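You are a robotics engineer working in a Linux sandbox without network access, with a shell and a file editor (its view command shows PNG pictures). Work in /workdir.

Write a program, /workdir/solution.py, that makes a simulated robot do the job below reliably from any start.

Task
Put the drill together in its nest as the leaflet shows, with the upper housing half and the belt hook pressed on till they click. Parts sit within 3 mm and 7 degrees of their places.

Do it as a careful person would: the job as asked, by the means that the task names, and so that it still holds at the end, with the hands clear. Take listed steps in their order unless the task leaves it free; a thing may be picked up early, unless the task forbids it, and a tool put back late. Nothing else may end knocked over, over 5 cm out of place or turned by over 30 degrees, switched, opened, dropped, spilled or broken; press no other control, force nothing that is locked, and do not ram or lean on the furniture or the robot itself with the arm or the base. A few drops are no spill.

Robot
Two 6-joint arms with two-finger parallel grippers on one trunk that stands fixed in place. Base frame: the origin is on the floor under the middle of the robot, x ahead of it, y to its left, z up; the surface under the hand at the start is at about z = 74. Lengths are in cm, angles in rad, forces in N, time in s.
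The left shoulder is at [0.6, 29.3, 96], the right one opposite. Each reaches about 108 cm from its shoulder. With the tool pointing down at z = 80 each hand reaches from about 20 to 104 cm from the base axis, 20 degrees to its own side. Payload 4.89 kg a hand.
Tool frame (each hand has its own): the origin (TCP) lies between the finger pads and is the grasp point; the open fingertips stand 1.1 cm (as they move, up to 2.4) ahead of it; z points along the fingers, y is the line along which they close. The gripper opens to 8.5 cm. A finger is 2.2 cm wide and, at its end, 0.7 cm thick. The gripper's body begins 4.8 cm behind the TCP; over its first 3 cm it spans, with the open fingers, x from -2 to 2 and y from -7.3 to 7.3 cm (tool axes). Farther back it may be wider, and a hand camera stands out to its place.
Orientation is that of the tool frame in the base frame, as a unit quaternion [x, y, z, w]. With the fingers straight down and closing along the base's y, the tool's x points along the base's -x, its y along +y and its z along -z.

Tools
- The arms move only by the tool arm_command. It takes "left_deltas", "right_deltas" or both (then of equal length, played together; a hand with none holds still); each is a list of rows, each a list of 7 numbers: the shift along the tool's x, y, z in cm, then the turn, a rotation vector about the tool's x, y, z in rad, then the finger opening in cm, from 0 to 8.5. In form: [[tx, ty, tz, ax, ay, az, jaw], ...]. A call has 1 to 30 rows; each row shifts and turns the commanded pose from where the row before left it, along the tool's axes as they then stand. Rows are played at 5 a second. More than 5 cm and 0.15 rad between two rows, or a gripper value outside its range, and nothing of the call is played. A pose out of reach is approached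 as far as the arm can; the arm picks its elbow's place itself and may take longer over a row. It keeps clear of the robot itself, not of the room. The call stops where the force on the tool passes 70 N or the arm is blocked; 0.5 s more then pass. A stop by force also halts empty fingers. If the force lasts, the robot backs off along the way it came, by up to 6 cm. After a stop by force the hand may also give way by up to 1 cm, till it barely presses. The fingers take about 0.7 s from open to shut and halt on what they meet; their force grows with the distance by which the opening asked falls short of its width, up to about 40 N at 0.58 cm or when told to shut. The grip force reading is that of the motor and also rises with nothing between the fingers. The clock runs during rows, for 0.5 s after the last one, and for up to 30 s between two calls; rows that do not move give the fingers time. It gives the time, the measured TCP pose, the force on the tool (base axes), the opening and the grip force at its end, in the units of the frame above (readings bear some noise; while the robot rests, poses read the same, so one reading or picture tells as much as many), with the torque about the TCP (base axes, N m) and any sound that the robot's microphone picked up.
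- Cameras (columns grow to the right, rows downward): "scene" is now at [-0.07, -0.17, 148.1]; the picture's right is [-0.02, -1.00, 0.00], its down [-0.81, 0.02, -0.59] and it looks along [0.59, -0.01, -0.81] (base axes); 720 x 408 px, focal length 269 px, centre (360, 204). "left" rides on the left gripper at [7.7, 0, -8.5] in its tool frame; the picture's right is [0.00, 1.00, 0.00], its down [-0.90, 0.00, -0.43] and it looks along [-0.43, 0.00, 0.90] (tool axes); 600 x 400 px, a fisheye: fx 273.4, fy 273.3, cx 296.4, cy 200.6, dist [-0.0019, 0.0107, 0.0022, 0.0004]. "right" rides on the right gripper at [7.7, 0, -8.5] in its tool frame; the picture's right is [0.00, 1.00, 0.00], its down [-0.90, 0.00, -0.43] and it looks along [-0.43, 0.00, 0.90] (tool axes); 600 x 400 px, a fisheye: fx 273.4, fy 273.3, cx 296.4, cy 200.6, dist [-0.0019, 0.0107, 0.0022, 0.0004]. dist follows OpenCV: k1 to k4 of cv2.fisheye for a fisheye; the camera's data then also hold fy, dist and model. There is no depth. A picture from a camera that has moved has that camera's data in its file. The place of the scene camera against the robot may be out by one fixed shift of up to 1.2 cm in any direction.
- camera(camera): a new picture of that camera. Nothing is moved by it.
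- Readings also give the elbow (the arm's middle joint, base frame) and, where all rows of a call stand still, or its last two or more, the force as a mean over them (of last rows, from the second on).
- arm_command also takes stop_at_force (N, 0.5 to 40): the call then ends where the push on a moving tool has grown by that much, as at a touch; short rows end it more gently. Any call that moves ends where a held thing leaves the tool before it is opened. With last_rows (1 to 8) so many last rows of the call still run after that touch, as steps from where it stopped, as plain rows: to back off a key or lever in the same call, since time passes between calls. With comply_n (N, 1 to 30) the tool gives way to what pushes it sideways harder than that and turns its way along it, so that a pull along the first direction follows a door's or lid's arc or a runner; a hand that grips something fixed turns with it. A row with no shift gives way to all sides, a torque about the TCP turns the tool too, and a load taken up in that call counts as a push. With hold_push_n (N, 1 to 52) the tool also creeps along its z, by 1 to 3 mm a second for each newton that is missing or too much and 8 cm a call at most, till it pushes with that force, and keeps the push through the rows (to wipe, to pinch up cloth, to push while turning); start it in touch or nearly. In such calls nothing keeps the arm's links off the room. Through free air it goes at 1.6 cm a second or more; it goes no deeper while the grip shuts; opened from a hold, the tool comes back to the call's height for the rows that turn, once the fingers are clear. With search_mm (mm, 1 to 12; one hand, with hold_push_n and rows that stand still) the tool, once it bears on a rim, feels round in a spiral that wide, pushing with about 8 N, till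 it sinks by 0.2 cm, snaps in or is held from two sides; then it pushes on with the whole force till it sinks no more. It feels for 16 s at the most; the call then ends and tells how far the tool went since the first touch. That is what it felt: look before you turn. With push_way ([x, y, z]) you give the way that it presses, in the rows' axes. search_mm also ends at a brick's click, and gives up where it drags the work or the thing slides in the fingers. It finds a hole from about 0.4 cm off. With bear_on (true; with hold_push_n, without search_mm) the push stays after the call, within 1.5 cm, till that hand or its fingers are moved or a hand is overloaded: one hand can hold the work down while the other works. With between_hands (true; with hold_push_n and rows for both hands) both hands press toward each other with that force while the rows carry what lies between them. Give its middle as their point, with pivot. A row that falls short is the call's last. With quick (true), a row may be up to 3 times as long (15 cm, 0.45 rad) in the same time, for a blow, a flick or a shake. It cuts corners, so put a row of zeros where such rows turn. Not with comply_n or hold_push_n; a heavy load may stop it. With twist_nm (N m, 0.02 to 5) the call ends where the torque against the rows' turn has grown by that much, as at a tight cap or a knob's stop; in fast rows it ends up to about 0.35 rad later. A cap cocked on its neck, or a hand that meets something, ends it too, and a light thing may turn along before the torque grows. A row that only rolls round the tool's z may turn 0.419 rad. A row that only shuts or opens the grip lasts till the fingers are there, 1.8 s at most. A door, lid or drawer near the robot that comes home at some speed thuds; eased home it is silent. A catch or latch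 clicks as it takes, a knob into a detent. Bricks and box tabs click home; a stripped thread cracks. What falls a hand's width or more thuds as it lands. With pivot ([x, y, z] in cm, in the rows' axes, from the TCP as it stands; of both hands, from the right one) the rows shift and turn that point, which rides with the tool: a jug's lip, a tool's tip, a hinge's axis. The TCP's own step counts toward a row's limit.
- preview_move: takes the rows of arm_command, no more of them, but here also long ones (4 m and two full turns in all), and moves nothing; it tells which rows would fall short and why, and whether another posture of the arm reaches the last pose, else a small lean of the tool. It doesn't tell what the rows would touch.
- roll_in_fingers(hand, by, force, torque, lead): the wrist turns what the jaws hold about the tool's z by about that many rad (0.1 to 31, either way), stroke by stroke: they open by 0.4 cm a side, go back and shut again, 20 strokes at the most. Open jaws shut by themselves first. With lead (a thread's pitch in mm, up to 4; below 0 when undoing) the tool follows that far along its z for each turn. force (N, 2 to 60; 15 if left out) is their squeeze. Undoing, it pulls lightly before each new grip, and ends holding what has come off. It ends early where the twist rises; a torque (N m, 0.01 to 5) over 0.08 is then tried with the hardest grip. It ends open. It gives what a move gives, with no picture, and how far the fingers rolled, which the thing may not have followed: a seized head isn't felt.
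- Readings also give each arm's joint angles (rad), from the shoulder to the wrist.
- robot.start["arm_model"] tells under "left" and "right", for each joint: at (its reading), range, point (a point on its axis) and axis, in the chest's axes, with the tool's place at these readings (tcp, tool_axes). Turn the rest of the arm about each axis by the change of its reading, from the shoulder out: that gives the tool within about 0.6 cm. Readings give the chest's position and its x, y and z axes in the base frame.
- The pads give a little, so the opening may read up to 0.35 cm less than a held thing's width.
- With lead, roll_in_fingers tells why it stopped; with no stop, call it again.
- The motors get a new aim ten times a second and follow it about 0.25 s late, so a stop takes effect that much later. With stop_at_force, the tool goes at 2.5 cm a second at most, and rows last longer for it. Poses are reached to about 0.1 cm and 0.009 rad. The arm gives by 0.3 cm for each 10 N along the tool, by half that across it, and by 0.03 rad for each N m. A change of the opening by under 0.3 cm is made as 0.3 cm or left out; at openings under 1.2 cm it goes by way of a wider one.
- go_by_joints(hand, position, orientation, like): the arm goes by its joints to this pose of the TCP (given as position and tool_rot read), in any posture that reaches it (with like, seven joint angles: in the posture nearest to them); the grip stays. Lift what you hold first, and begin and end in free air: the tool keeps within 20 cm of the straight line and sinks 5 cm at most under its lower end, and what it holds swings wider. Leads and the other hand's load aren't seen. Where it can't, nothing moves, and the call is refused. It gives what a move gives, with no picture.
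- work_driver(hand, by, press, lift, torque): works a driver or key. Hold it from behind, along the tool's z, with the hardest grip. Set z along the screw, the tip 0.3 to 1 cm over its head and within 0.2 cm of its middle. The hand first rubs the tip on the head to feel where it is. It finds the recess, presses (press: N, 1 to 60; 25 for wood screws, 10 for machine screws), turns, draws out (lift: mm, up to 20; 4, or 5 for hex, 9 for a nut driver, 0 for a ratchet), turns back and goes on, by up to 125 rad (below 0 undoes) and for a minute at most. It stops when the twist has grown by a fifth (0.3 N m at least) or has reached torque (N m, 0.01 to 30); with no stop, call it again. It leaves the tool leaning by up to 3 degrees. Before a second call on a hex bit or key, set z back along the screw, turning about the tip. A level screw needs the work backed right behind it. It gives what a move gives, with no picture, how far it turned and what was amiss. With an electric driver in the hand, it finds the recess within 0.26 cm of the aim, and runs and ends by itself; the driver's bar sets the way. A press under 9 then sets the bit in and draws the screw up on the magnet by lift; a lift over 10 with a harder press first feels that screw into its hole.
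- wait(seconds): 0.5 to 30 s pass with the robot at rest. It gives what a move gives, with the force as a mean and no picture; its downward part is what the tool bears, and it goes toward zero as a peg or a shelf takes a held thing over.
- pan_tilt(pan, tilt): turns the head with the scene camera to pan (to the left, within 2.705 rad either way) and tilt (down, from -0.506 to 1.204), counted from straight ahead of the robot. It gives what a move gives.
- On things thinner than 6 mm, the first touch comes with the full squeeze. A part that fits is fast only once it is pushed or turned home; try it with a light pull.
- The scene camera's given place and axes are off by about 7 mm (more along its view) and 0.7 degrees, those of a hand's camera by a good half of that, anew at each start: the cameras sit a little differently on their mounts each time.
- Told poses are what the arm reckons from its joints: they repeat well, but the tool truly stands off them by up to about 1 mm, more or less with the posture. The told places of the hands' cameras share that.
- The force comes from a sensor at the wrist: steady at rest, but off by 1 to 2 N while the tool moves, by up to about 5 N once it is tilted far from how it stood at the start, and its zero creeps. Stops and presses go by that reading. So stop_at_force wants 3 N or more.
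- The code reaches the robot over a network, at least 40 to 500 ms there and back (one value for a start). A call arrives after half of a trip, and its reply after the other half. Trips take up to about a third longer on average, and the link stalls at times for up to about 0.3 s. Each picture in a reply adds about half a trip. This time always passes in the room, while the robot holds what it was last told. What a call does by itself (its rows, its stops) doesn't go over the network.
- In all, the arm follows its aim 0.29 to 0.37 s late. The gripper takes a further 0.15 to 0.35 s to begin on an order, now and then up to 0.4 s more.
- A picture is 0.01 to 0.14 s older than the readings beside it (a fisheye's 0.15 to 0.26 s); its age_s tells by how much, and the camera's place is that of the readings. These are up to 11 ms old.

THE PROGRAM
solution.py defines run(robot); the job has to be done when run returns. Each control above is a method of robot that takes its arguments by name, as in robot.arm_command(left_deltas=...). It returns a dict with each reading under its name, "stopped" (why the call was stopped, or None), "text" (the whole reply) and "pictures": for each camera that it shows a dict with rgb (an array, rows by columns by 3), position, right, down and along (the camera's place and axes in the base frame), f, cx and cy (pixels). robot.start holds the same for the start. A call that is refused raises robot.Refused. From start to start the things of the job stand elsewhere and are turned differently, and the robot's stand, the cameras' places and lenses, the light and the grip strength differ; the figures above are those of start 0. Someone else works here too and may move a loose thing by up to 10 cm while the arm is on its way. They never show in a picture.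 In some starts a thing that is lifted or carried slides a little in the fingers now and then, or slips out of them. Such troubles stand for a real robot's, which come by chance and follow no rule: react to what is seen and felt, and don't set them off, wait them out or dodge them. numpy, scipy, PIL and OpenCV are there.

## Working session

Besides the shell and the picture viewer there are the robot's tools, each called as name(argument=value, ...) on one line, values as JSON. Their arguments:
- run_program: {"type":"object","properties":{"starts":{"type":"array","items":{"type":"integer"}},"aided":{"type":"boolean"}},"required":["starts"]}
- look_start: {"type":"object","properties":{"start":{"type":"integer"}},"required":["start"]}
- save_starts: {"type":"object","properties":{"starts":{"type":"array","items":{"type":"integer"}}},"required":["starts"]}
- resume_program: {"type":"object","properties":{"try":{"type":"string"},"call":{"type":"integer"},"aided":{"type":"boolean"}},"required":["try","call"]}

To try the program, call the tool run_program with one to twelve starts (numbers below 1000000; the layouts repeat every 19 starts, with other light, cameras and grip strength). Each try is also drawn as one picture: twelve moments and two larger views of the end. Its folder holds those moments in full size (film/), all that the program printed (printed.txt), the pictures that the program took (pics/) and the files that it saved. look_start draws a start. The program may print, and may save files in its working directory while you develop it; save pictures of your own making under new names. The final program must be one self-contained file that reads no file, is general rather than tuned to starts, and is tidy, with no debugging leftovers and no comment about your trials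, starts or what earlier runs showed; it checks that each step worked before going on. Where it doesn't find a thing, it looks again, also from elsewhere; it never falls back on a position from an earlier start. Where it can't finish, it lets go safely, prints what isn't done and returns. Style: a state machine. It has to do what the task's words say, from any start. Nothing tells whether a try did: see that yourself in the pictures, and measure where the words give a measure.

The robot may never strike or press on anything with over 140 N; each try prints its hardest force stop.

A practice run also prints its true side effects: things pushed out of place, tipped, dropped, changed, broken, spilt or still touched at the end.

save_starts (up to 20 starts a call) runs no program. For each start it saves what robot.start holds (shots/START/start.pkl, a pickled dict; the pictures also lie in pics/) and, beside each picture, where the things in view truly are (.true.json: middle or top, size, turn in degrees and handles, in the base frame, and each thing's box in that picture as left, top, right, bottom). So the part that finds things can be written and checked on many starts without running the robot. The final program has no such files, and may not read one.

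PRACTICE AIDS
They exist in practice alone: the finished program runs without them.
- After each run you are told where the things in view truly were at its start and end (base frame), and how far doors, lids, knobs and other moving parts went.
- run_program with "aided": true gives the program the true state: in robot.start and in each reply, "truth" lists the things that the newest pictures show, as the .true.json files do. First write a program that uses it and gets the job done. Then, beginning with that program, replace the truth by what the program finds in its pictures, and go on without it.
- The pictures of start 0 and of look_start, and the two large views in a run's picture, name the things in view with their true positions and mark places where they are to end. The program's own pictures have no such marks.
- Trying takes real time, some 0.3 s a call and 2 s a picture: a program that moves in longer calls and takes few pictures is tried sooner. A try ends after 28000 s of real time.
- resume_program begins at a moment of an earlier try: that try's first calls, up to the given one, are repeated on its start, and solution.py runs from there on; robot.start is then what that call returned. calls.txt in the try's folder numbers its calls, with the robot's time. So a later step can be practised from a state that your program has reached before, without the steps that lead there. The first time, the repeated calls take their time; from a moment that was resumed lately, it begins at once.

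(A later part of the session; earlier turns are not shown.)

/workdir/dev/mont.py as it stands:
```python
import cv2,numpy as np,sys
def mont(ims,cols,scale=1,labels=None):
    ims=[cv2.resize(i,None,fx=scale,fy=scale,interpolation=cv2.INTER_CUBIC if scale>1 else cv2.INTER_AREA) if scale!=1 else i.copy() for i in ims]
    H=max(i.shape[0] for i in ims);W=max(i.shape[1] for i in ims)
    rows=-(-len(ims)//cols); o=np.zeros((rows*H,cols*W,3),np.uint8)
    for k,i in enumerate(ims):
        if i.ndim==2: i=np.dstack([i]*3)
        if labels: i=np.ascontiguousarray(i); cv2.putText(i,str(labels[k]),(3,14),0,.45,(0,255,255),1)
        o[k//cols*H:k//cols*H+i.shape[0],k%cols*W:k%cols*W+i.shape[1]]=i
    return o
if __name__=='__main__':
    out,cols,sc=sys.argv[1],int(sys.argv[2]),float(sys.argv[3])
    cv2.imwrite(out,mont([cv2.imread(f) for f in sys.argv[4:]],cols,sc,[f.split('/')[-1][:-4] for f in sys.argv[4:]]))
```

```bash
cd /workdir; cat src/i_job.py; sed -n 108,200p runs/036_start203/trace.txt | cut -c1-260
```

```text
# ----------------------------------------------------------------------------
# The job, as a state machine.
# ----------------------------------------------------------------------------

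State = enum.Enum("State", "FIND_BENCH SURVEY CHOOSE SEARCH INSPECT TAKE SET_ASIDE PUT_IN "
                           "LIFT_OUT PRESS PRESS_AGAIN CHECK LOOK_INSIDE RECOVER FINISH DONE")

SEARCH_ORDER = (0, 8, 1, 4, 6, 2, 7, 9, 3, 5)   # The plainest parts first.
MOST_SEARCHES = 3
MOST_MISSES = 2
MOST_TRIES = 20
MOST_SETBACKS = 25


class Job(Worker):
    """Each state is a method of the same name that gives the next state."""

    def __init__(self, robot):
        super().__init__(robot)
        self.part = self.plan = None
        self.survey_views = []
        self.final = False
        self.setbacks = 0

    def run(self, state=State.FIND_BENCH):
        while state is not State.DONE:
            try:
                state = getattr(self, state.name.lower())()
            except (Setback, self.robot.Refused) as setback:
                print(f"{state.name}: {setback}")
                self.setbacks += 1
                if state is State.FINISH:
                    break
                state = State.RECOVER if self.setbacks < MOST_SETBACKS else State.FINISH
        self.report()

    def find_bench(self):
        """Find the nest and the leaflet, with more pictures if the first ones do not do."""
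        scene, views = self.scene, self.first_views
        for y in (20, 35, 12):
            fixture = scene.find_fixture(views)
            if fixture.quality > 0.35:
                scene.fixture.lies_at(fixture.pose)
                leaflet = scene.find_leaflet(views)
                if leaflet.quality > 0.5 and leaflet.share > 0.04:
                    scene.leaflet.lies_at(leaflet.pose)
                    return State.SURVEY
            outward = [pointing_down((58, y * arm.side), 110, 0) @ turn("y", -20) for arm in self.arms]
            views = views[-2:] + [self.look_from(arm, pose) for arm, pose in zip(self.arms, outward)]
        print("The nest and the leaflet are not to be seen.")
        return State.FINISH

    def survey(self):
        """Look over the bench, calibrate both cameras on the way, and find the parts.
        What shows only faintly from so far is left to the search."""
        scene, views, poses = self.scene, [], []
        for arm, first in zip(self.arms, self.first_views):
            own = [first] + self.look_over_bench(arm)
            poses.append(self.calibrate(arm, own))
            views += own
        scene.fixture.pose = between(*poses, 2)[0]
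        scene.fixture.pose[2, 3] = TABLE
        for arm, pose in zip(self.arms, poses):
            arm.mount.bias += scene.fixture.position - pose[:3, 3]
        scene.leaflet.lies_at(scene.find_leaflet(views).pose)
        for part in (scene.parts[i] for i in SEARCH_ORDER):
            matches = scene.search(part, views)
            if matches: note("survey", part, matches[0].pose, quality=matches[0].quality, merits=np.array([m.merit for m in matches[:2]]))  # dev
            if beyond_doubt(matches):
                part.lies_at(matches[0].pose)
        self.survey_views = views
        return State.CHOOSE

    def choose(self):
        """Pick the part to deal with next: a missing one, one in the way, or the next step's."""
        scene = self.scene
        for arm in self.arms:
            if arm.popped:
                print("A catch has sprung open.")
                arm.popped = scene.upper.seated = scene.hook.seated = False
        step = next((p for p in scene.parts if not p.seated), None)
        if step is None:
            return State.FINISH
        missing = [scene.parts[i] for i in SEARCH_ORDER if not scene.parts[i].found]
        if step.clicked and scene.at_goal(step) and not missing:
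            self.part = step
            return State.PRESS_AGAIN
        in_the_way = [p for p in reversed(scene.loose()) if (p is not step or p is scene.upper)
                      and gap(p, self.planner.room_for_drill(), 1.0) < 1.0]
        self.part = (missing + in_the_way + [step])[0]
        self.final = not missing and not in_the_way
        self.part.tries += 1
        note("choose", self.part, None, save=True)
        if self.part.tries > MOST_TRIES:
            return State.FINISH
        if missing:
            return State.SEARCH
        return State.LOOK_INSIDE if self.final and step is scene.upper else State.INSPECT

    def search(self):
        """Look for a part, and go close to each place where it seems to lie."""
        part, tried = self.part, []
        for views in self.sweeps(part):
            self.scene.review(views)
            matches = [match for match in self.scene.search(part, views)
                       if all(apart(match.pose, pose)[0] > 0.7 for pose in tried)]
            for match in matches[:3]:
                part.lies_at(match.pose)
                if self.measure(part, self.look_closely(self.nearest_arm(part.middle), part)):
                    return State.CHOOSE
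                part.found = False
                tried.append(match.pose)
        part.searches += 1
        if part.searches < MOST_SEARCHES:
            return State.CHOOSE
        print(f"The {part.name} is nowhere to be seen.")
        return State.FINISH

    def sweeps(self, part):
        """Sets of pictures that may show a part: round where it was last seen, then of the whole bench."""
        yield self.survey_views if part.last_seen is None else self.look_round(part.last_seen)
        for height, yaw in ((23, 35), (16, -35)):
            yield [view for arm in self.arms for view in self.look_over_bench(arm, height, yaw + 20 * part.searches)]

    def inspect(self):
        """Measure the part and its neighbours from close by, and plan the move."""
        part, scene = self.part, self.scene
        plan = self.planner.for_part(part, self.final, scene.bodies(part))
        views = self.look_closely(plan.arm if plan else self.nearest_arm(part.middle), part)
        scene.review(views, part)
        if not self.measure(part, views):
            part.lost(part.middle)
            return State.CHOOSE
        if self.final and part in scene.inner and scene.at_goal(part):
            part.seated = True
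            return State.CHOOSE
        for other in scene.loose(part):
            if other.small and gap(part, other, 4) < 4:
                self.measure(other, views)
        if not all(p.found for p in scene.parts):
            return State.CHOOSE
        self.plan = self.planner.for_part(part, self.final, scene.bodies(part))
        if self.plan:
            return State.TAKE
        self.part, self.final = self.planner.blocker(part, self.final), False
        if self.part is None or self.part.tries > MOST_TRIES:
            raise Setback(f"there is no way to take the {part.name}")
        self.part.tries += 1
        return State.INSPECT

    def take(self):
        plan = self.plan
        if not self.still_there(plan):
            plan.part.lost(plan.part.middle)
        if not all(p.found for p in self.scene.parts):
            return State.CHOOSE
        self.grasp(plan)
        if not plan.part.small:
            self.measure_load(plan, plan.arm.look())
        return State.PUT_IN if plan.final else State.SET_ASIDE

    def set_aside(self):
        """Lay the load on its free spot."""
        plan = self.plan
        view = self.look_from(plan.arm, shift(z=4) @ plan.tool_at_target())
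        self.measure_load(plan, view)
        self.make_sure_of_room(plan, [view])
        if self.lower_onto(plan, 0.6) > 0.6:
            raise Setback(f"something is under the {plan.part.name}")
        self.let_go(plan)
        return State.CHOOSE

    def put_in(self):
        """Lower the load into its place, feeling for it if it catches on a rim. The upper
        half could knock other parts that way, so it is first aimed anew."""
        plan, part = self.plan, self.plan.part
        plan.arm.clicked = False
        self.make_sure_of_room(plan, self.aim(plan))
        caught = self.lower_onto(plan, part.travel + 0.3) > part.proud + 0.27
        if caught and (plan.misses or part is not self.scene.upper):
            self.feel_in(plan)
        if plan.arm.popped and not plan.arm.clicked:
            raise Setback("the housing has to be closed again first")
        if plan.height_left() > part.proud + 0.27:
            return State.LIFT_OUT
        if part.proud:
            return State.PRESS
        self.let_go(plan)
        return State.CHECK

    def lift_out(self):
        """Raise a load that has not gone in."""
        plan = self.plan
        plan.arm.move(shift(z=plan.part.travel + 1) @ plan.arm.pose, stride=0.4)
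        plan.misses += 1
        if plan.misses > MOST_MISSES:
            raise Setback(f"the {plan.part.name} does not go in")
        return State.PUT_IN

    def press(self):
        """Press the load home. Without a click it is put in once more, and then left to the fingertips."""
        plan = self.plan
        note("prepress", plan.part, None, save=True)
        plan.part.clicked = self.push_home(plan.arm)
        note("pressed", plan.part, None, left=plan.height_left(), clicked=plan.arm.clicked)
        if not plan.part.clicked and (not plan.misses or plan.height_left() > 0.2):
            return State.LIFT_OUT
        self.let_go(plan)
        return State.CHECK

    def press_again(self):
        """Press with the fingertips on a part that sits right but may not be fast."""
        self.part.clicked |= self.push_with_fingertips(self.plan.arm, self.part)
        return State.CHECK if self.part.clicked else State.CHOOSE

    def check(self):
        """See whether the part sits in its place, and is fast if it has to be."""
        part, scene = self.part, self.scene
        views = self.look_closely(self.plan.arm, part)
        sits = self.sits_right(part, views)
        part.seated = part.clicked if part.proud else sits
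        if part.clicked and not sits:
            part.lies_at(scene.goal_of(part))
        if part is scene.lower and sits:
            part.pose = levelled(part.pose, scene.goal_of(part)[2, 3])
        scene.review(views)
        print(f"{part.name}: {'in place' if part.seated else 'not in place yet'}")
        return State.PRESS_AGAIN if sits and not part.seated else State.CHOOSE

    def look_inside(self):
        """Make sure that the inner parts still sit right before the housing is closed."""
        scene, arm = self.scene, self.plan.arm
        views = self.look_closely(arm, scene.lower)
        for part in scene.inner:
            part.seated = self.sits_right(part, views) or self.sits_right(part, self.look_closely(arm, part))
        return State.INSPECT if all(part.seated for part in scene.inner) else State.CHOOSE

    def recover(self):
        """Get the hands clear, and lay down what is still held."""
        if not self.scene.leaflet.found:
            return State.FIND_BENCH
        if self.plan is None:
            return State.CHOOSE if any(p.found for p in self.scene.parts) else State.SURVEY
        plan, arm = self.plan, self.plan.arm
        if arm.load and self.holds(plan):
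            arm.move(shift(z=arm.lift_needed(arm.pose, CRUISE + 1.5)) @ arm.pose, stride=1.0)
            plan.target, plan.final = self.planner.spot_for_load(plan), False
            if plan.target is None:
                raise Setback(f"there is no spot for the {plan.part.name}")
            arm.travel(shift(z=4) @ plan.tool_at_target(), self.scene.bodies())
            self.lower_onto(plan, 2.0)
            self.let_go(plan)
            return State.CHOOSE
        if arm.load:
            plan.part.lost(arm.pose[:3, 3])
            arm.load = None
        if arm.lift_needed(arm.pose, CRUISE + 2) > 0:
            arm.set_jaw(max(plan.opening, arm.width))
            self.withdraw(arm)
        return State.CHOOSE

    def finish(self):
        """Let go of anything held, at the height of what is under it, and get the hands clear."""
        for arm in self.arms:
            if arm.load:
                arm.move(shift(z=TABLE - arm.bodies_at(arm.pose)[1].lowest()) @ arm.pose, stride=0.4, stop_at_force=5)
                self.let_go(self.plan)
            self.park(arm)
        return State.DONE

    def report(self):
        left = [part.name for part in self.scene.parts if not part.seated]
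        print(f"Not done: {', '.join(left)}." if left else "The drill is put together.")


def run(robot):
    Job(robot).run()
295 seat lamp off=[-0.06  0.08 -0.15] angle=0.68 q=0.50 q2=0.50 | e-t[ 0.09 -0.1  -0.14] t0
## lamp module: in place
295 choose gear
299 measure gear quality=0.93 edges=0.58 share=1.00 | e-t[-0.03 -0.07 -0.05] t0
301 relook gear distance=0.09 angle=0.43 quality=1.05 share=1.00 | e-t[-0.02  0.02 -0.05] t0
306 grasp gear miss=[-0.04  0.01  0.  ] width=2.41 want=2.35 force=37.20
310 in hand gear moved=[-0.   -0.    0.28] turned=[-0. -0.  0.] quality=0.68 | e-t[ 0.02 -0.03 -0.09] t0
310 base lower moved=[ 0.1  -0.03 -0.  ] | e-t[ 0.04 -0.21  0.04] t0
313 entry gear miss=[ 0.01  0.   -0.01]
314 touch gear left=0.28 stopped=True force=[-0.2  1.5  0.8]
   NEW 315 {'the right tool went since the first touch': [-0.2, -0.18, -0.4]}
   STOP 315 stopped in row 2 (right hand): it sank and bears again, or is held from two sides; the commanded pose is now the measured one
315 search gear off=[-0.15 -0.08 -0.16] | right joints allow a turn about the tool's z of: [2.618, -3.316] the right tool went since the first touch: [-0.2, -0.18, -0.4] stopped in row 2 (right hand): it sank and bears again, or is held from two sides; the com
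323 seat gear off=[-0.04  0.24 -0.44] angle=9.93 q=0.20 q2=0.56 | e-t[ 0.18 -0.1  -0.34] t18
## gear selector: not in place yet
323 choose gear
327 measure gear quality=0.32 edges=0.23 share=1.00 | e-t[-0.11  0.13  0.08] t18
327 choose gear
336 measure gear quality=0.03 edges=0.07 share=0.37 | e-t[-16.28   5.35  -3.22] t18
340 measure gear quality=0.13 edges=0.09 share=0.51 | e-t[-16.77   5.53  -2.68] t18
345 measure gear quality=0.49 edges=0.37 share=0.77 | e-t[ 0.21 -0.23 -0.49] t18
345 choose gear
349 measure gear quality=0.50 edges=0.45 share=0.87 | e-t[ 0.02 -0.08  0.04] t18
351 relook gear distance=0.03 angle=0.08 quality=0.68 share=0.62 | e-t[-0.01 -0.09  0.04] t18
358 grasp gear miss=[-0.07 -0.03 -0.03] width=2.41 want=2.35 force=35.90
362 in hand gear moved=[ 0.03 -0.    0.1 ] turned=[-0. -0.  0.] quality=0.58 | e-t[ 0.03 -0.08 -0.01] t8
362 base lower moved=[ 0.07 -0.29 -0.  ] | e-t[ 0.13 -0.42 -0.06] t0
367 entry gear miss=[0.01 0.01 0.04]
368 touch gear left=0.86 stopped=True force=[ 1.   0.8 -0.5]
   NEW 369 {'the right tool went since the first touch': [-0.09, 0.16, -0.8]}
   STOP 369 stopped in row 2 (right hand): it sank and bears again, or is held from two sides; the commanded pose is now the measured one
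369 search gear off=[-0.08  0.25  0.04] | right joints allow a turn about the tool's z of: [2.618, -3.316] the right tool went since the first touch: [-0.09, 0.16, -0.8] stopped in row 2 (right hand): it sank and bears again, or is held from two sides; the com
377 seat gear off=[-0.   -0.09  0.07] angle=0.70 q=0.30 q2=0.30 | e-t[ 0.17 -0.2   0.08] t8
## gear selector: in place
377 choose reversi
381 measure reversi quality=0.66 edges=0.33 share=0.93 | e-t[-0.04 -0.15 -0.05] t0
383 relook reversi distance=0.08 angle=0.08 quality=0.54 share=1.00 | e-t[-0.12 -0.15 -0.05] t0
390 grasp reversi miss=[0.03 0.03 0.01] width=1.12 want=0.98 force=44.40
394 in hand reversi moved=[-0. -0.  0.] turned=[ 0. -0. -0.] quality=0.23 | e-t[-0.08 -0.01 -0.  ] t1
394 base lower moved=[-0.27  0.06 -0.  ] | e-t[-0.08 -0.07 -0.06] t0
399 entry reversi miss=[ 0.02  0.05 -0.07]
400 touch reversi left=1.84 stopped=True force=[ 0.1  0.7 -0.4]
   NEW 401 {'the right tool went since the first touch': [-0.18, -0.11, 0.0]}
   STOP 401 stopped in row 2 (right hand): it sank and bears again, or is held from two sides; the commanded pose is now the measured one
401 search reversi off=[-0.22  0.    0.11] | right joints allow a turn about the tool's z of: [2.618, -3.316] the right tool went since the first touch: [-0.18, -0.11, 0.0] stopped in row 2 (right hand): it sank and bears again, or is held from two sides; the 
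409 seat reversi off=[ 0.08 -0.09 -0.01] angle=0.35 q=0.46 q2=0.46 | e-t[-0.01 -0.16  0.  ] t0
## reversing bar: in place
409 choose upper
413 seat drive off=[-0.1  -0.03 -0.15] angle=0.23 q=0.46 q2=0.46 | e-t[-0.06  0.16 -0.2 ] t12
413 seat speed off=[-0.05  0.01 -0.04] angle=1.75 q=0.61 q2=0.61 | e-t[-0.02 -0.06 -0.02] t0
413 seat motor off=[ 0.07 -0.05  0.08] angle=1.46 q=0.52 q2=0.52 | e-t[ 0.09 -0.16  0.06] t0
413 seat termina off=[-0.12  0.05  0.01] angle=1.33 q=0.47 q2=0.47 | e-t[0.19 0.05 0.02] t0
413 seat lamp off=[-0.07 -0.03 -0.11] angle=0.59 q=0.43 q2=0.43 | e-t[ 0.07  0.   -0.1 ] t0
413 seat gear off=[-0.06 -0.13  0.  ] angle=0.24 q=0.43 q2=0.43 | e-t[-0.11 -0.05  0.01] t9
413 seat reversi off=[-0.06 -0.34 -0.02] angle=2.76 q=0.27 q2=0.48 | e-t[-0.12 -0.05 -0.01] t0
417 seat reversi off=[-0.02 -0.1  -0.04] angle=0.69 q=0.47 q2=0.47 | e-t[ 0.09 -0.08 -0.04] t0
422 measure upper quality=1.05 edges=0.73 share=1.00 | e-t[-0.   -0.03  0.07] t0
424 relook upper distance=0.04 angle=0.09 quality=1.06 share=1.00 | e-t[-0.05 -0.02  0.07] t0
431 grasp upper miss=[ 0.02 -0.01  0.  ] width=4.29 want=4.26 force=36.60
434 in hand upper moved=[-0.02 -0.01  0.09] turned=[ 0.   0.5 -0.1] quality=0.72 | e-t[-0.06 -0.04 -0.01] t0
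438 in hand upper moved=[-0.01 -0.01  0.03] turned=[-0.1 -0.3  0.2] quality=0.77 | e-t[ 0.09 -0.06 -0.03] t0
438 base lower moved=[-0.09  0.    0.  ] | e-t[-0.07 -0.04 -0.06] t0
441 entry upper miss=[ 0.01  0.05 -0.03]
442 touch upper left=0.14 stopped=True force=[ 1.  -0.3  1.2]
442 prepress upper
   NEW 444 {'heard': 'snap'}
444 pressed upper left=-0.03 clicked=True
452 seat upper off=[-0.09 -0.1   0.19] angle=0.44 q=0.61 q2=0.61 | e-t[ 0.02 -0.06  0.07] t0
## upper housing half: in place
452 choose belt
456 measure belt quality=0.86 edges=0.49 share=1.00 | e-t[ 0.03 -0.08 -0.03] t0
458 relook belt distance=0.09 angle=0.10 quality=0.87 share=1.00 | e-t[-0.03 -0.14 -0.03] t0
462 grasp belt miss=[ 0.   -0.05  0.07] width=1.68 want=1.68 force=32.60
466 in hand belt moved=[-0.   -0.    0.04] turned=[-0.  0.  0.] quality=0.47 | e-t[ 0.06 -0.09 -0.05] t2
466 base upper moved=[-0.04 -0.03 -0.  ] | e-t[-0.02 -0.09  0.07] t0
472 entry belt miss=[-0.03 -0.07  0.04]
473 touch belt left=0.49 stopped=True force=[ 0.5 -0.2  1. ]
   NEW 474 {'the left tool went since the first touch': [-0.21, 0.26, -0.3]}
   STOP 474 stopped in row 2 (left hand): it sank and bears again, or is held from two sides; the commanded pose is now the measured one
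474 search belt off=[-0.18  0.23  0.12] | left joints allow a turn about the tool's z of: [3.491, -2.443] the left tool went since the first touch: [-0.21, 0.26, -0.3] stopped in row 2 (left hand): it sank and bears again, or is held from two sides; the comman
474 prepress belt
   NEW 476 {'heard': 'snap'}
476 pressed belt left=-0.06 clicked=True
484 seat belt off=[-0.12 -0.09  0.02] angle=1.46 q=0.37 q2=0.37 | e-t[ 0.17 -0.08 -0.02] t0
## belt hook: in place
## The drill is put together.
PROF RSS 475 survey=[8, 42, 18, 8] search=[64, 79, 26, 12] inspect=[75, 194, 67, 32] take=[35, 252, 154, 19] set_aside=[2, 73, 41, 4] put_in=[10, 251, 114, 12] check=[1, 96, 44, 22] look_inside=[10, 22, 8, 4] press=[0, 30, 12, 0] finish=[1, 3, 1, 0]
```

```bash
cd /workdir; cat dev/spy.py; cat dev/lib.py; ls runs/036_start203; grep -h "seat gear" runs/0[23]*/trace.txt | cut -c1-150 | awk '{print $NF}' | sort | uniq -c
```

```text
import pickle, os, re, time, sys
CPU=[0]; PROF={}
np.set_printoptions(precision=2,suppress=True,linewidth=170)
class Spy:
    def __init__(s,r,n=0): s.r=r; s.start=r.start; s.Refused=r.Refused; s.T={}; s.n=n; s.last=r.start; s.keys=set(r.start)
    def __getattr__(s,k):
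        def f(**a):
            s.n+=1; dt=time.process_time()-CPU[0]; fr=sys._getframe(1); names=[]
            while fr: names.append(fr.f_code.co_name); fr=fr.f_back
            key=names[names.index('run')-1] if 'run' in names[1:] else '?'; PROF[key]=PROF.get(key,0)+np.array([dt,0,1,k=='camera']); t0=time.time()
            rep=getattr(s.r,k)(**a); CPU[0]=time.process_time(); PROF[key][1]+=time.time()-t0
            if k!='camera': s.last=rep
            for t in rep.get('truth') or []: s.T[t['name']]=t
            new={q:rep[q] for q in rep if q not in s.keys and q not in('truth','stopped','text','taken') and 'joints allow' not in q and not q.startswith('stopped in') and not q.startswith(('left_','right_'))}
            if new: out('   NEW',s.n,str(new)[:300])
            if rep.get('stopped') and 'as much as was asked' not in rep['stopped']: out('   STOP',s.n,rep['stopped'][:200])
            return rep
        return f
TRACE=open('trace.txt','w'); LOG=[]; J=[None]
def out(*a): print(*a,file=TRACE,flush=True)
_print=print
def print(*a,**k):
    _print(*a,**k)
    if 'file' not in k: _print('##',*a,file=TRACE,flush=True)
def state(w):
    p=w.plan; P=w.scene.parts
    return dict(m=[(a.mount.pose,a.mount.bias,a.offset,a.jaw,a.load and a.load.pose) for a in w.arms],b=[(b.pose,b.found,b.seated,b.last_seen) for b in [w.scene.fixture,w.scene.leaflet]+P],
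      plan=p and (w.arms.index(p.arm),P.index(p.part),p.grip.pose,p.grip.width,p.opening,p.target,p.final,p.grip.pinch,p.aim),part=w.part and P.index(w.part),final=w.final,n=w.robot.n,r={k:v for k,v in w.arms[0].readings.items() if k.startswith(('left_','right_'))})
def restore(w,d):
    P=w.scene.parts
    if d['plan']:
        a,p,g,wd,o,t,f,pi,ai=d['plan']; w.plan=Plan(w.arms[a],P[p],Grip(g,wd,pi,0,f),o,t,f); w.plan.aim=ai
    for a,(p,b,o,j,l) in zip(w.arms,d['m']):
        a.mount.pose,a.mount.bias,a.offset,a.jaw=p,b,o,j
        if l is not None: a.load=Body(w.plan.part.shape,l,True)
    for b,(p,f,s,l) in zip([w.scene.fixture,w.scene.leaflet]+P,d['b']): b.pose,b.found,b.seated,b.last_seen=p,f,s,l
    for b in P[8:]: b.clicked=b.seated
    w.part=None if d['part'] is None else P[d['part']]; w.final=d['final']
def note(tag,part,pose,save=False,views=None,text=False,**k):
    w=J[0]; s=f"{w.robot.n:3} {tag} {(part.name or '').replace('housing ','').split()[-2:][0][:7]}"
    for a,b in k.items(): s+=f' {a}='+(f'{b:.2f}' if isinstance(b,(float,np.floating)) or getattr(b,'ndim',1)==0 else str(b))
    t=w.robot.T.get(part.name)
    if t and pose is not None and tag not in('entry','touch','search','grasp'): s+=f" | e-t{carry(pose,part.shape.middle)-t['centre']} t{t['tilt']}"
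    if text: s+=' | '+' '.join(l for l in w.robot.last['text'].split('\n') if not re.match(r'(left_|right_|time|chest|head|truth)',l))[:400]
    out(s)
    if save: pickle.dump(state(w),open(f'state_{w.robot.n}.pkl','wb'))
    if views:
        LOG[:]=[]; LOG.append(dict(tag=tag,n=w.robot.n,name=part.name,pose=pose,state=state(w),truth=dict(w.robot.T),views=[dict(rgb=v.rgb,reading=v.reading,hand=[a.mount for a in w.arms].index(v.mount),opening=v.opening,focal=v.focal,centre=v.centre,distortion=v.distortion) for v in views]))
        pickle.dump(LOG[-1],open('views.pkl','ab'))
def start(robot,resume=None):
    d=resume and pickle.load(open(resume,'rb'))
    if d:
        st=dict(robot.start); st['pictures']={h:robot.camera(camera=h)['pictures'][h] for h in('left','right')}
    spy=Spy(robot,d['n']+2 if d else 0)
    if d: spy.start=st
    w=J[0]=Job(spy)
    if d: restore(w,d)
    return w
_report=Job.report
def report(w):
    _report(w); import resource; out('PROF','RSS',resource.getrusage(0).ru_maxrss//1024,' '.join(f'{k}={v.round().astype(int).tolist()}' for k,v in PROF.items()))
Job.report=report
def run(robot): start(robot).run()
import sys,pickle,glob,json,os
sys.path.insert(0,'/workdir/dev')
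for _f in sorted(glob.glob('/workdir/src/*.py')): exec(compile(open(_f).read(),_f,'exec'))
def note(*a,**k): pass
from mont import mont
np.set_printoptions(precision=2,suppress=True,linewidth=160)
def load(f,ba=True):
    L=pickle.load(open(f'/workdir/runs/{f}/log.pkl','rb')); M={'left':Mount(),'right':Mount()}
    V=[]
    for l in L:
        v=View(l['pic'],M[l['hand']],l['w']); v.tag=l['tag']; v.truth={t['name']:t for t in l['truth'] or []}; v.l=l; V.append(v)
    if os.path.exists(f'/workdir/runs/{f}/cal.pkl'):
        C=pickle.load(open(f'/workdir/runs/{f}/cal.pkl','rb'))
        for h in M: M[h].pose=C[h][0]
        for v in V: v.F=C[v.l['hand']][1]
    elif os.path.exists(f'/workdir/runs/{f}/mount.pkl'): V[0].mount.pose=pickle.load(open(f'/workdir/runs/{f}/mount.pkl','rb'))
    elif ba and os.path.exists(f'/workdir/runs/{f}/ba.pkl'):
        x=pickle.load(open(f'/workdir/runs/{f}/ba.pkl','rb'))[0]
        if np.linalg.norm(x[:3])<1: V[0].mount.pose=pose_of(x[:3],spin(x[3:]))
    return V
def gam(i,g=.7): return (255*(i/255.)**g).astype(np.uint8)
def overlay(view,bodies,sc=3,crop=None,others=(),g=.7,size=None,mask=None,dots=True):
    im=gam(view.rgb,g)[...,::-1]
    if crop is not None:
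        c,r=crop; c=np.asarray(c); px=view.pixels(c); rp=int(r*273/np.linalg.norm(c-view.eye))+1; x0,y0=int(px[0])-rp,int(px[1])-rp
        if size: sc=size/(2*rp)
        im=cv2.warpAffine(im,np.array([[sc,0,-x0*sc+(sc-1)/2],[0,sc,-y0*sc+(sc-1)/2]]),(int(round(2*rp*sc)),)*2,flags=cv2.INTER_CUBIC)
    else: x0=y0=0; im=cv2.resize(im,None,fx=sc,fy=sc,interpolation=cv2.INTER_CUBIC)
    im=np.ascontiguousarray(im)
    for k,b in enumerate(bodies):
        s=edges_in_view(view,b,list(others)+list(bodies))
        for p in (view.pixels(carry(b.pose_in(view),b.shape.points[s]))-[x0,y0])*sc+(sc-1)/2:
            cv2.circle(im,(int(p[0]*16),int(p[1]*16)),12 if sc>2 else 6,[(255,0,255),(0,255,0),(255,255,0),(0,0,255)][k%4],-1,shift=4)
    return im
def fitparams(make,th,groups,reaches=(4,3,2,1.5,1.5),mounts=(),sig=.3,fixed=(),lens=False,verbose=True,mask=None):
    """make(th)->Shape ; groups: list of (views, body, leeway, others). Optimises shape parameters, poses, mounts."""
    th=dict(th); names=[k for k in th if k not in fixed]; th0=dict(th); nb=len(groups); pri=[g[1].pose.copy() for g in groups]
    spread=np.concatenate([g[2] for g in groups]+[leeway(.6,.6,.7,.7)]*len(mounts)+[np.full(len(names),sig)]+([np.array([3,3,3,.02])] if lens else []))
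    K=1/np.maximum(spread,1e-5)**2; k0=6*(nb+len(mounts)); tot=np.zeros(4)
    for reach in reaches:
        sh=make(th); dS=[(make({**th,n:th[n]+1e-3}).segments-sh.segments)/1e-3 for n in names]
        dP=np.array([d[sh.index,0]*(1-sh.share[:,None])+d[sh.index,1]*sh.share[:,None] for d in dS]).reshape(len(names),len(sh.index),3)
        R=[];Mi=[];W=[]
        for i,(views,b,_,others) in enumerate(groups):
            b.shape=sh
            for v in views:
                s=edges_in_view(v,b,others)
                if len(s)<4: continue
                pose=b.pose_in(v); pts,px,n,sl=edge_geometry(v,pose,sh,s); off,sure=edge_offsets(v,px,n,reach)
                row=np.zeros((len(s),len(spread))); fr=v.tool[:3,:3] if b.held else np.eye(3)
                row[:,6*i:6*i+6]=np.c_[sl@fr,np.cross(pts-pose[:3,3],sl)@fr]
                if v.mount in mounts:
                    k=6*(nb+list(mounts).index(v.mount)); fr=v.told[:3,:3]; row[:,k:k+6]=-np.c_[sl@fr,np.cross(pts-v.eye,sl)@fr]
                row[:,k0:k0+len(names)]=np.einsum('pnk,nk->np',dP[:,s],sl@pose[:3,:3])
                if lens:
                    d=px-v.centre; row[:,-4:]=np.c_[n,(d*n).sum(1)/273,(d*n).sum(1)*(d**2).sum(1)/273**2]
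                R.append(row);Mi.append(off);W.append(sure*.5)
        R=np.vstack(R);Mi=np.concatenate(Mi);W=np.concatenate(W)
        drift=np.concatenate([step_between(p,g[1].pose) for p,g in zip(pri,groups)]+[step_between(np.eye(4),m.pose) for m in mounts]+[np.array([th[n]-th0[n] for n in names])]+([tot] if lens else []))
        st=np.zeros(len(spread))
        for sc in (.7*reach,.4*reach,.3*reach):
            w=W/(1+((Mi-R@st)/sc)**2)**2; H=(R.T*w)@R+np.diag(K); st=np.linalg.solve(H,R.T@(w*Mi)-K*drift)
        for t,c in zip([g[1] for g in groups]+list(mounts),st[:k0].reshape(-1,6)): t.pose=nudged(t.pose,c)
        for n,d in zip(names,st[k0:]): th[n]+=d
        if lens:
            tot+=st[-4:]
            for v in {id(v):v for g in groups for v in g[0]}.values(): v.centre=v.centre+st[-4:-2]; v.focal=v.focal+st[-2]; v.distortion=v.distortion+[st[-1],0,0,0]
    sh=make(th)
    for g in groups: g[1].shape=sh
    if verbose:
        sd=np.sqrt(np.diag(np.linalg.inv(H)))[k0:]
        print('res',np.median(abs(Mi[W>.3])).round(2),'n',len(Mi),'lens',tot if lens else '')
        print(', '.join(f"{n}={th[n]:.2f}"+('?' if e>.03 else '') for n,e in zip(names,sd)))
        for g in groups: print(' pose',g[1].pose[:3,3],Rotation.from_matrix(g[1].pose[:3,:3]).as_euler('xyz',degrees=True))
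        for m in mounts: print(' mount',m.pose[:3,3],np.degrees(step_between(np.eye(4),m.pose)[3:]))
    return th
RUNS=[r.split('/')[-1] for r in sorted(glob.glob('/workdir/runs/01[012]_start*'),key=lambda r:int(r.split('start')[1]))]
def err(p,pose,t):
    c=carry(pose,p.shape.middle); d=c-t['centre']
    best=None
    for tw in p.twins:
        R=(pose@tw)[:3,:3]; tilt=np.degrees(np.arccos(np.clip(R[2,2],-1,1))); yaw=(heading(R[:,0])-t['yaw']+180)%360-180
        if 'drive' in p.name: tilt=t['tilt']
        if abs(R[2,0])>.9: yaw=0
        e=abs(tilt-t['tilt'])+abs(yaw)
        if best is None or e<best[0]: best=(e,tilt-t['tilt'],yaw)
    return d,best[1],best[2]
class FakeRobot:
    class Refused(Exception): pass
    def __init__(s): s.start=pickle.load(open('/workdir/shots/0/start.pkl','rb'))
def restored(run,n):
    d=pickle.load(open(f'/workdir/runs/{run}/state_{n}.pkl','rb')) if isinstance(n,int) else n
    w=Job(FakeRobot()); P=w.scene.parts
    if d['plan']:
        a,p,g,wd,o,t,f=d['plan'][:7]; w.plan=Plan(w.arms[a],P[p],Grip(g,wd,d['plan'][7] if len(d['plan'])>7 else carry(g,(0,0,finger_reach(wd)-.4)),0,f),o,t,f)
    for a,(p,b,o,j,l) in zip(w.arms,d['m']):
        a.mount.pose,a.mount.bias,a.offset,a.jaw=p,b,o,j
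        if l is not None: a.load=Body(w.plan.part.shape,l,True)
    for b,(p,f,s,l) in zip([w.scene.fixture,w.scene.leaflet]+P,d['b']): b.pose,b.found,b.seated,b.last_seen=p,f,s,l
    w.part=None if d['part'] is None else P[d['part']]; w.final=d['final']
    if 'r' in d: w.arms[0].readings.update(d['r'])
    return w
def put_arm(arm,pose,width=None):
    arm.offset=np.zeros(6); p=shift(*-arm.mount.bias)@pose
    arm.readings[arm.name+'_position']=p[:3,3]; arm.readings[arm.name+'_tool_rot']=Rotation.from_matrix(p[:3,:3]).as_quat()
    if width is not None: arm.readings[arm.name+'_grip_width']=width
def logs(run):
    f=open(f'/workdir/runs/{run}/views.pkl','rb'); L=[]
    while True:
        try: L.append(pickle.load(f))
        except EOFError: return L
def revive(run,l):
    w=restored(run,l['state']); V=[]
    for d in l['views']:
        v=View.__new__(View); v.rgb=d['rgb']; v.reading=d['reading']; v.mount=w.arms[d['hand']].mount; v.opening=d['opening']; v.focal=d['focal']; v.centre=d['centre']; v.distortion=d['distortion']; v.cache={}; v.loads=[]; V.append(v)
    return w,V
def pics(run,M=None):
    M=M or {'left':Mount(),'right':Mount()}; V=[]
    for f in sorted(glob.glob(f'/workdir/runs/{run}*/pics/*.json')):
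        h=f[:-5].split('_')[-1]
        if h not in M: continue
        d=json.load(open(f)); d['rgb']=cv2.imread(f[:-5]+'.png')[...,::-1].copy(); V.append(View(d,M[h],8.5))
    return V
def shots(run,w,lo,hi,opening=8.5):
    """views of the camera calls lo<n<=hi"""
    C=[int(l.split()[0]) for l in open(f'/workdir/runs/{run}/calls.txt') if 'camera' in l]
    F=[f for f in sorted(glob.glob(f'/workdir/runs/{run}/pics/*.json'),key=lambda f:int(f.split('/')[-1].split('_')[0])) if not f.split('/')[-1].startswith('000')]
    C=C[len(C)-len(F):]; V=[]
    for n,f in zip(C,F):
        if lo<n<=hi:
            d=json.load(open(f)); d['rgb']=cv2.imread(f[:-5]+'.png')[...,::-1].copy(); V.append(View(d,w.arms[int('right' in f)].mount,opening))
    return V
def sheet(ims,n=4):
    ims=list(ims)+[ims[0]*0]*(-len(ims)%n)
    cv2.imwrite('/workdir/v/a.png',np.vstack([np.hstack(ims[i:i+n]) for i in range(0,len(ims),n)]))
calls.txt
film
film.png
pics
printed.txt
solution.py
state_107.pkl
state_126.pkl
state_135.pkl
state_152.pkl
state_157.pkl
state_178.pkl
state_18.pkl
state_183.pkl
state_202.pkl
state_211.pkl
state_22.pkl
state_228.pkl
state_237.pkl
state_258.pkl
state_26.pkl
state_267.pkl
state_286.pkl
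state_295.pkl
state_313.pkl
state_323.pkl
state_327.pkl
state_345.pkl
state_367.pkl
state_377.pkl
state_399.pkl
state_409.pkl
state_441.pkl
state_442.pkl
state_452.pkl
state_46.pkl
state_472.pkl
state_474.pkl
state_51.pkl
state_74.pkl
state_79.pkl
state_98.pkl
trace.txt
views.pkl
     73 t0
      1 t18
     11 t180
      2 t31
      1 t8
      1 t9
```

```bash
cd /workdir; cat src/b_models.py
```

```text
# ----------------------------------------------------------------------------
# Models of the hand, the fixtures and the parts.
# ----------------------------------------------------------------------------

def finger_reach(opening):
    """How far the fingertips stand ahead of the TCP; they swing out as they close."""
    return np.sqrt(5.715 ** 2 - (opening / 2 - 0.6) ** 2) - 3.28


def hand_solids(opening):
    half, tip = opening / 2, finger_reach(opening)
    solids = [prism([(-3.4, -12), (-4.2, -7.5), (-2.2, -4.7), (2.2, -4.7), (4.2, -7.5), (3.4, -12)],
                    -2.1, 2.1, "black", axis=0)]
    for s in (-1, 1):
        solids += [
            box(about(1.1), sorted((s * half, s * (half + 0.66))), (tip - 3.74, tip), "black"),
            prism([(s * (half + 0.7), tip - 0.5), (s * (half + 1.35), tip - 0.7),
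                   (s * (half + 1.5), tip - 3.75), (s * (half + 0.7), tip - 3.75)], -0.8, 0.8, "black", axis=0),
            prism([(s * (half + 0.2), tip - 3.7), (s * (half + 1.4), tip - 3.4), (s * 2.2, -7.2),
                   (s * 0.7, -7.2)], -2, 2, "black", axis=0),
            prism([(s * (half + 1.0), tip - 3.7), (s * (half + 3.0), tip - 3.8), (s * 7.0, -8),
                   (s * 5.2, -8)], -1.6, 1.6, "black", axis=0)]
    return solids


@functools.lru_cache(maxsize=None)
def hand_shape(opening):
    """The gripper with its camera and wrist, for keeping clear of things."""
    bulk = [prism(circle(4.2, count=8), -30, -9.5, "black"),
            box((3, 9.8), about(1.5), (-11.8, -8.2), "black"),
            box((-5.6, -3), about(1.8), (-12, -8.4), "black")]
    return Shape(hand_solids(opening) + bulk, spacing=0.5, patch=2.5)


def pads_shape(opening):
    """The fingers with the edges of their pads, which the camera always has in sight."""
    solids = hand_solids(opening)
    for i, solid in enumerate(solids):
        solid.shown = i in (1, 5)
    return Shape([s for s in solids if s.corners[:, 0].max() > 1], spacing=0.15, patch=3)


def leaflet_shape():
    return Shape([prism([(-9.65, 0), (9.65, 0), (3.8, 26.5)], -21, 21, "paper", axis=0)],
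                 spacing=1.0, patch=2.0)


def post(axis, face, side, middle, half):
    """A post of the nest: its chamfered face stands at `face`, its back towards `side`."""
    outline = [(face, 0.7), (face, 4.57), (face + 0.4 * side, 5.18),
               (face + 0.81 * side, 5.18), (face + 0.81 * side, 0.7)]
    return prism(outline, *about(half, middle), "cream", axis=axis)


def walls(xs, ys, top, width=0.22):
    """The four walls of a pocket on the tray, from its inside."""
    wide = np.add(xs, (-width, width))
    sides = [(wide, (ys[0] - width, ys[0])), (wide, (ys[1], ys[1] + width)),
             ((wide[0], xs[0]), ys), ((xs[1], wide[1]), ys)]
    return [box(*side, (0.5, top), "cream") for side in sides]


def saddle(xs, middle, radius, axis_height, floor):
    """A half ring on a block, which bears the drive unit."""
    angles = np.radians(np.linspace(-172, -8, 6))
    ring = np.c_[np.cos(angles), np.sin(angles)]
    inner, outer = (ring * r + (middle, axis_height) for r in (radius, radius + 0.8))
    pieces = [prism([inner[i], inner[i + 1], outer[i + 1], outer[i]], *xs, "cream", axis=0)
              for i in range(5)]
    return pieces + [box(xs, about(2.25, middle), (floor, axis_height - radius), "cream")]


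BENCH = ((-63, 69), (-35, 37))
CHAMFER = 0.09      # The plates rise by this much over their visible edges.
NEST_PLATE = 0.7
PLATES = [((-9.2, 15.19), (-11.29, 12.32), NEST_PLATE, "plate"),
          ((18, 44.96), (-10.68, -0.3), 0.52, "cream"),
          ((19.69, 41.27), (3.92, 11.1), 0.52, "cream")]


def fixture_shape():
    """The nest, the tray and the cradle, which are bolted down together."""
    solids = [box(xs, ys, (0, top), colour) for xs, ys, top, colour in PLATES]
    solids += [box(np.add(xs, (0.3, -0.3)), np.add(ys, (0.3, -0.3)), (0, top + CHAMFER), colour, shown=False)
               for xs, ys, top, colour in PLATES]
    solids += [box(about(0.35, x), about(0.35, y), (top, top + 0.25), "metal", shown=False)
               for xs, ys, top, _ in PLATES
               for x, y in rectangle(np.add(xs, (0.8, -0.8)), np.add(ys, (0.8, -0.8)))]
    solids += [post(1, -5.27, -1, -8.52, 0.75), post(1, 3.66, 1, -8.52, 0.75),
               post(1, -7.08, -1, 7.33, 1.0), post(0, -9.74, -1, -4.1, 0.7),
               post(0, -9.74, -1, 2.49, 0.7), post(0, 10.4, 1, -1.61, 1.0),
               post(0, 4.43, -1, 3.79, 0.61),
               box((-2.61, -0.62), (5.91, 8.7), (0.7, 1.42), "cream"),
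               box((3.48, 4.09), (6.15, 8.5), (0.7, 1.69), "cream"),
               box((-23.8, -17.8), (5.4, 8.25), (0, 0.65), "cream"),
               box(about(0.93, 41.47), about(0.63, -7.95), (0.5, 1.9), "cream")]
    solids += saddle((9.8, 11), 7.33, 2.15, 4.8, 0.7)
    solids += saddle((22.3, 23.3), 7.5, 1.95, 3.6, 0.5) + saddle((36.2, 37.2), 7.5, 2.15, 3.6, 0.5)
    for xs, ys in [((20.85, 23.15), (-4.95, -2.0)), ((30.4, 32.62), (-5.5, -1.87)),
                   ((38.05, 41.92), (-3.78, -2.22)), ((26.35, 27.7), (-9.1, -7.45)),
                   ((34.18, 36.82), (-8.62, -7.92))]:
        solids += walls(xs, ys, 1.0)
    return Shape(solids, spacing=0.5, patch=1.0)


BARREL = [(-6.2, 5.15, 8.6, 2.0), (-5.8, 4.27, 9.45, 2.52), (-4.58, 3.95, 9.74, 3.11),
          (-2, 3.86, 9.85, 3.3), (2, 3.9, 9.8, 3.2), (4.5, 4.06, 9.66, 2.95),
          (5.7, 4.24, 9.46, 2.75), (6.2, 4.46, 9.22, 2.42)]
HANDLE = [(4.2, -2.9, 2.45, 2.63), (2.85, -2.47, 1.5, 2.18), (-0.4, -3.2, 1, 2.3),
          (-3.3, -3.77, 0.22, 2.16), (-5.1, -3.96, 0.22, 2.21), (-6.5, -4.1, 1, 2.82)]
FOOT = [(-6.2, -4.05, 1.7, 2.8), (-7.05, -4.2, 3.6, 3.45), (-8.1, -4.35, 4.41, 4.0),
        (-9.83, -4.38, 4.44, 4.04), (-10.12, -4.19, 4.27, 3.76)]


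def lower_half_shape():
    """The open half. Its inside counts as filled up to the rims of the pockets."""
    solids = []
    for axis, stations, power in ((0, BARREL, 2.6), (1, HANDLE, 2.55), (1, FOOT, 6.2)):
        below = [(place, a, b, 0.4 - height) for place, a, b, height in stations]
        solids += loft(axis, below, power, ["orange"] * (len(below) - 1), base=-0.4, shown=False)
    rims = [[(-6.11, 8.56), (-5.71, 9.32), (-4.6, 9.6), (-2, 9.71), (0.4, 9.72)],
            [(3.2, 9.58), (4.5, 9.52), (5.7, 9.33), (6.15, 9.11)],
            [(6.15, 4.57), (5.7, 4.37), (4.5, 4.2), (0.45, 4)],
            [(-2, 3.99), (-4.51, 4.08), (-5.72, 4.38), (-6.12, 5.09)],
            [(-2.67, 3.85), (-2.33, 2.84), (-3.3, -1.41), (-3.63, -3.3), (-3.96, -6.4),
             (-4.21, -8.11), (-4.23, -10), (-2.35, -10.02)],
            [(2.1, 3.9), (1.36, 2.84)],
            [(1.08, 1.45), (0.86, -0.39), (0.08, -3.3), (0.08, -5.12), (0.86, -6.51)],
            [(3.54, -7.16), (4.27, -8.12), (4.28, -10), (2.4, -10.01)]]
    pockets = [((-1.92, 0.34), (0.21, 3.07)), ((-2.71, -0.56), (-4.55, -0.97)),
               ((-2.45, 1.3), (-9.5, -8.01)), ((2.29, 3.54), (-9.23, -7.67)),
               ((0.6, 3.09), (9.38, 9.89))]
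    lines = [e for rim in rims for e in strip(rim, 0.29, 0)]
    lines += [e for xs, ys in pockets for e in frame(xs, ys, 0.15, -0.38)]
    for pin in ((-3.87, 4.58), (-1.78, -5.65), (-3.36, -8.74)):
        solids.append(prism(circle(0.25, pin, 6), -0.4, 0.5, "orange", shown=False))
        lines += line(circle(0.39, pin, 8), 0, True)
    return Shape(solids, lines, spacing=0.25, patch=0.7)


def upper_half_shape():
    solids = loft(0, BARREL, 2.6, ["dark"] * 2 + ["orange"] * 5, seams=(2, 7))
    solids += loft(1, HANDLE, 2.55, ["orange"] + ["dark"] * 3 + ["orange"], seams=(1, 4))
    solids += loft(1, FOOT, 6.2, ["orange"] * 4, seams=(2, 3, 4))
    solids.append(box((-0.47, 0.53), (-9.35, -8.59), (3.9, 4.55), "orange"))
    stripe = [(2.85, -1.21, 0.2, 2.11), (-0.4, -1.88, -0.36, 2.3), (-3.3, -2.51, -1.05, 2.14),
              (-5.1, -2.62, -1.12, 2.1)]
    solids += loft(1, [(y, a, b, 0.2) for y, a, b, _ in stripe], 9, ["orange"] * 3, base=2.1, shown=False)
    lines = line([(a, y, z) for y, a, _, z in stripe]) + line([(b, y, z) for y, _, b, z in stripe])
    lines += line(rectangle((-0.88, 2.11), (6.53, 7.41)), 3.28, True)
    lines += line(circle(0.24, (-1.77, -5.64), 6), 2.43, True)
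    lines += line(circle(0.24, (-3.36, -8.72), 6), 3.95, True)
    lines += line([(x, -10.13, z) for x, z in ((-2.33, 0), (-2.33, 1.49), (2.39, 1.49), (2.39, 0))], facing=(0, -1, 0))
    for x in -3.95 + 0.54 * np.arange(4):
        lines += strip([(x, 5.95), (x, 7.8)], 0.22, 3.21)
    return Shape(solids, lines, spacing=0.25, patch=0.7)


def drive_shape():
    pieces = [(-9.6, 1.8, 1.8, "black"), (-8.94, 1.8, 1.8, "metal"), (-7.37, 1.8, 1.8, "metal"),
              (-5.64, 1.8, 1.8, "metal"), (-5.3, 2.25, 2.25, "black"), (-2.78, 2.25, 2.25, "metal"),
              (-1.82, 2.25, 2.25, "black"), (-0.85, 1.79, 1.79, "metal"), (0.97, 2.52, 2.28, "black"),
              (3.3, 2.1, 2.07, "black"), (7.78, 1.6, 0.55, "metal")]
    ends = [piece[0] for piece in pieces[1:]] + [8.95]
    return Shape([cone((x, end), (first, last), colour)
                  for (x, first, last, colour), end in zip(pieces, ends)], spacing=0.4, patch=0.8)


def trigger_shape():
    button = [(1.45, -0.9), (1.96, -0.9), (2.2, -0.66), (2.2, 1.05), (1.96, 1.29), (1.45, 1.29),
              (1.21, 1.05), (1.21, -0.66)]
    return Shape([box((-2.25, -0.22), about(1.32), about(0.93), "black"),
                  box((-1.96, -0.53), (-1.01, 0.4), (0.93, 0.96), "metal"),
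                  box((-0.22, 1.21), (0.19, 0.84), about(0.15), "metal"),
                  prism(button, -0.45, 0.45, "red", smooth=True)], spacing=0.15)


def controller_shape():
    fins = [box(about(1.0), about(0.09, 0.517 * i), (0.08, 0.88), "metal") for i in range(-3, 4)]
    return Shape([box(about(1.0), about(1.7), (-0.87, -0.06), "green"),
                  box(about(1.0), about(1.68), (-0.06, 0.08), "metal")] + fins, spacing=0.2)


def terminal_shape():
    strips = [box(about(0.12, x), about(0.63), about(1.02), "gold") for x in (-1.2, -0.4, 0.4, 1.2)]
    return Shape([box(about(1.76), about(0.62), about(1.37), "blue")] + strips, spacing=0.2)


def lamp_shape():
    return Shape([box(about(0.53), about(0.675), about(0.92), "white"),
                  box(about(0.54), about(0.31), about(0.31), "yellow")], spacing=0.12)


def selector_shape():
    return Shape([box(about(1.175), (-0.45, 0), about(0.85), "ember"),
                  box(about(0.56), (0, 0.45), about(0.28), "ember")], spacing=0.15)


def bar_shape():
    return Shape([box(about(0.49), about(0.29), about(2.74), "green"),
                  box(about(0.71), about(0.43), about(0.55), "green")], spacing=0.2)


def hook_shape():
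    strap = [(-1.38, 0.56), (0.47, 0.56), (1.67, -0.56), (2.07, -0.56), (2.86, 0.08)]
    return Shape([box(about(0.84), (-2.86, -1.38), (-0.7, 0.6), "black")]
                 + [prism([a, b, (b[0], b[1] - 0.1), (a[0], a[1] - 0.1)], -0.71, 0.71, "metal", axis=0)
                    for a, b in zip(strap, strap[1:])], spacing=0.15)
030: runs are PARALLEL in this 4GB sandbox; 8 at once thrashed memory and 7 were cut (33,35,74,37,38,58,42 used; 22 ok). Use <=5 per call
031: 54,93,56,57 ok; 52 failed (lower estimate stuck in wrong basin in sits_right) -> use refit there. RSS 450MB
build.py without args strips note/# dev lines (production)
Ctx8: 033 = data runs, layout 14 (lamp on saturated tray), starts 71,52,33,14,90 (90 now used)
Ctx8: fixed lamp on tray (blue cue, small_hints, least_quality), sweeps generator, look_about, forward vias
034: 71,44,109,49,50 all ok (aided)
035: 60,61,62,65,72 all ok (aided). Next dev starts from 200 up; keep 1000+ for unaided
```

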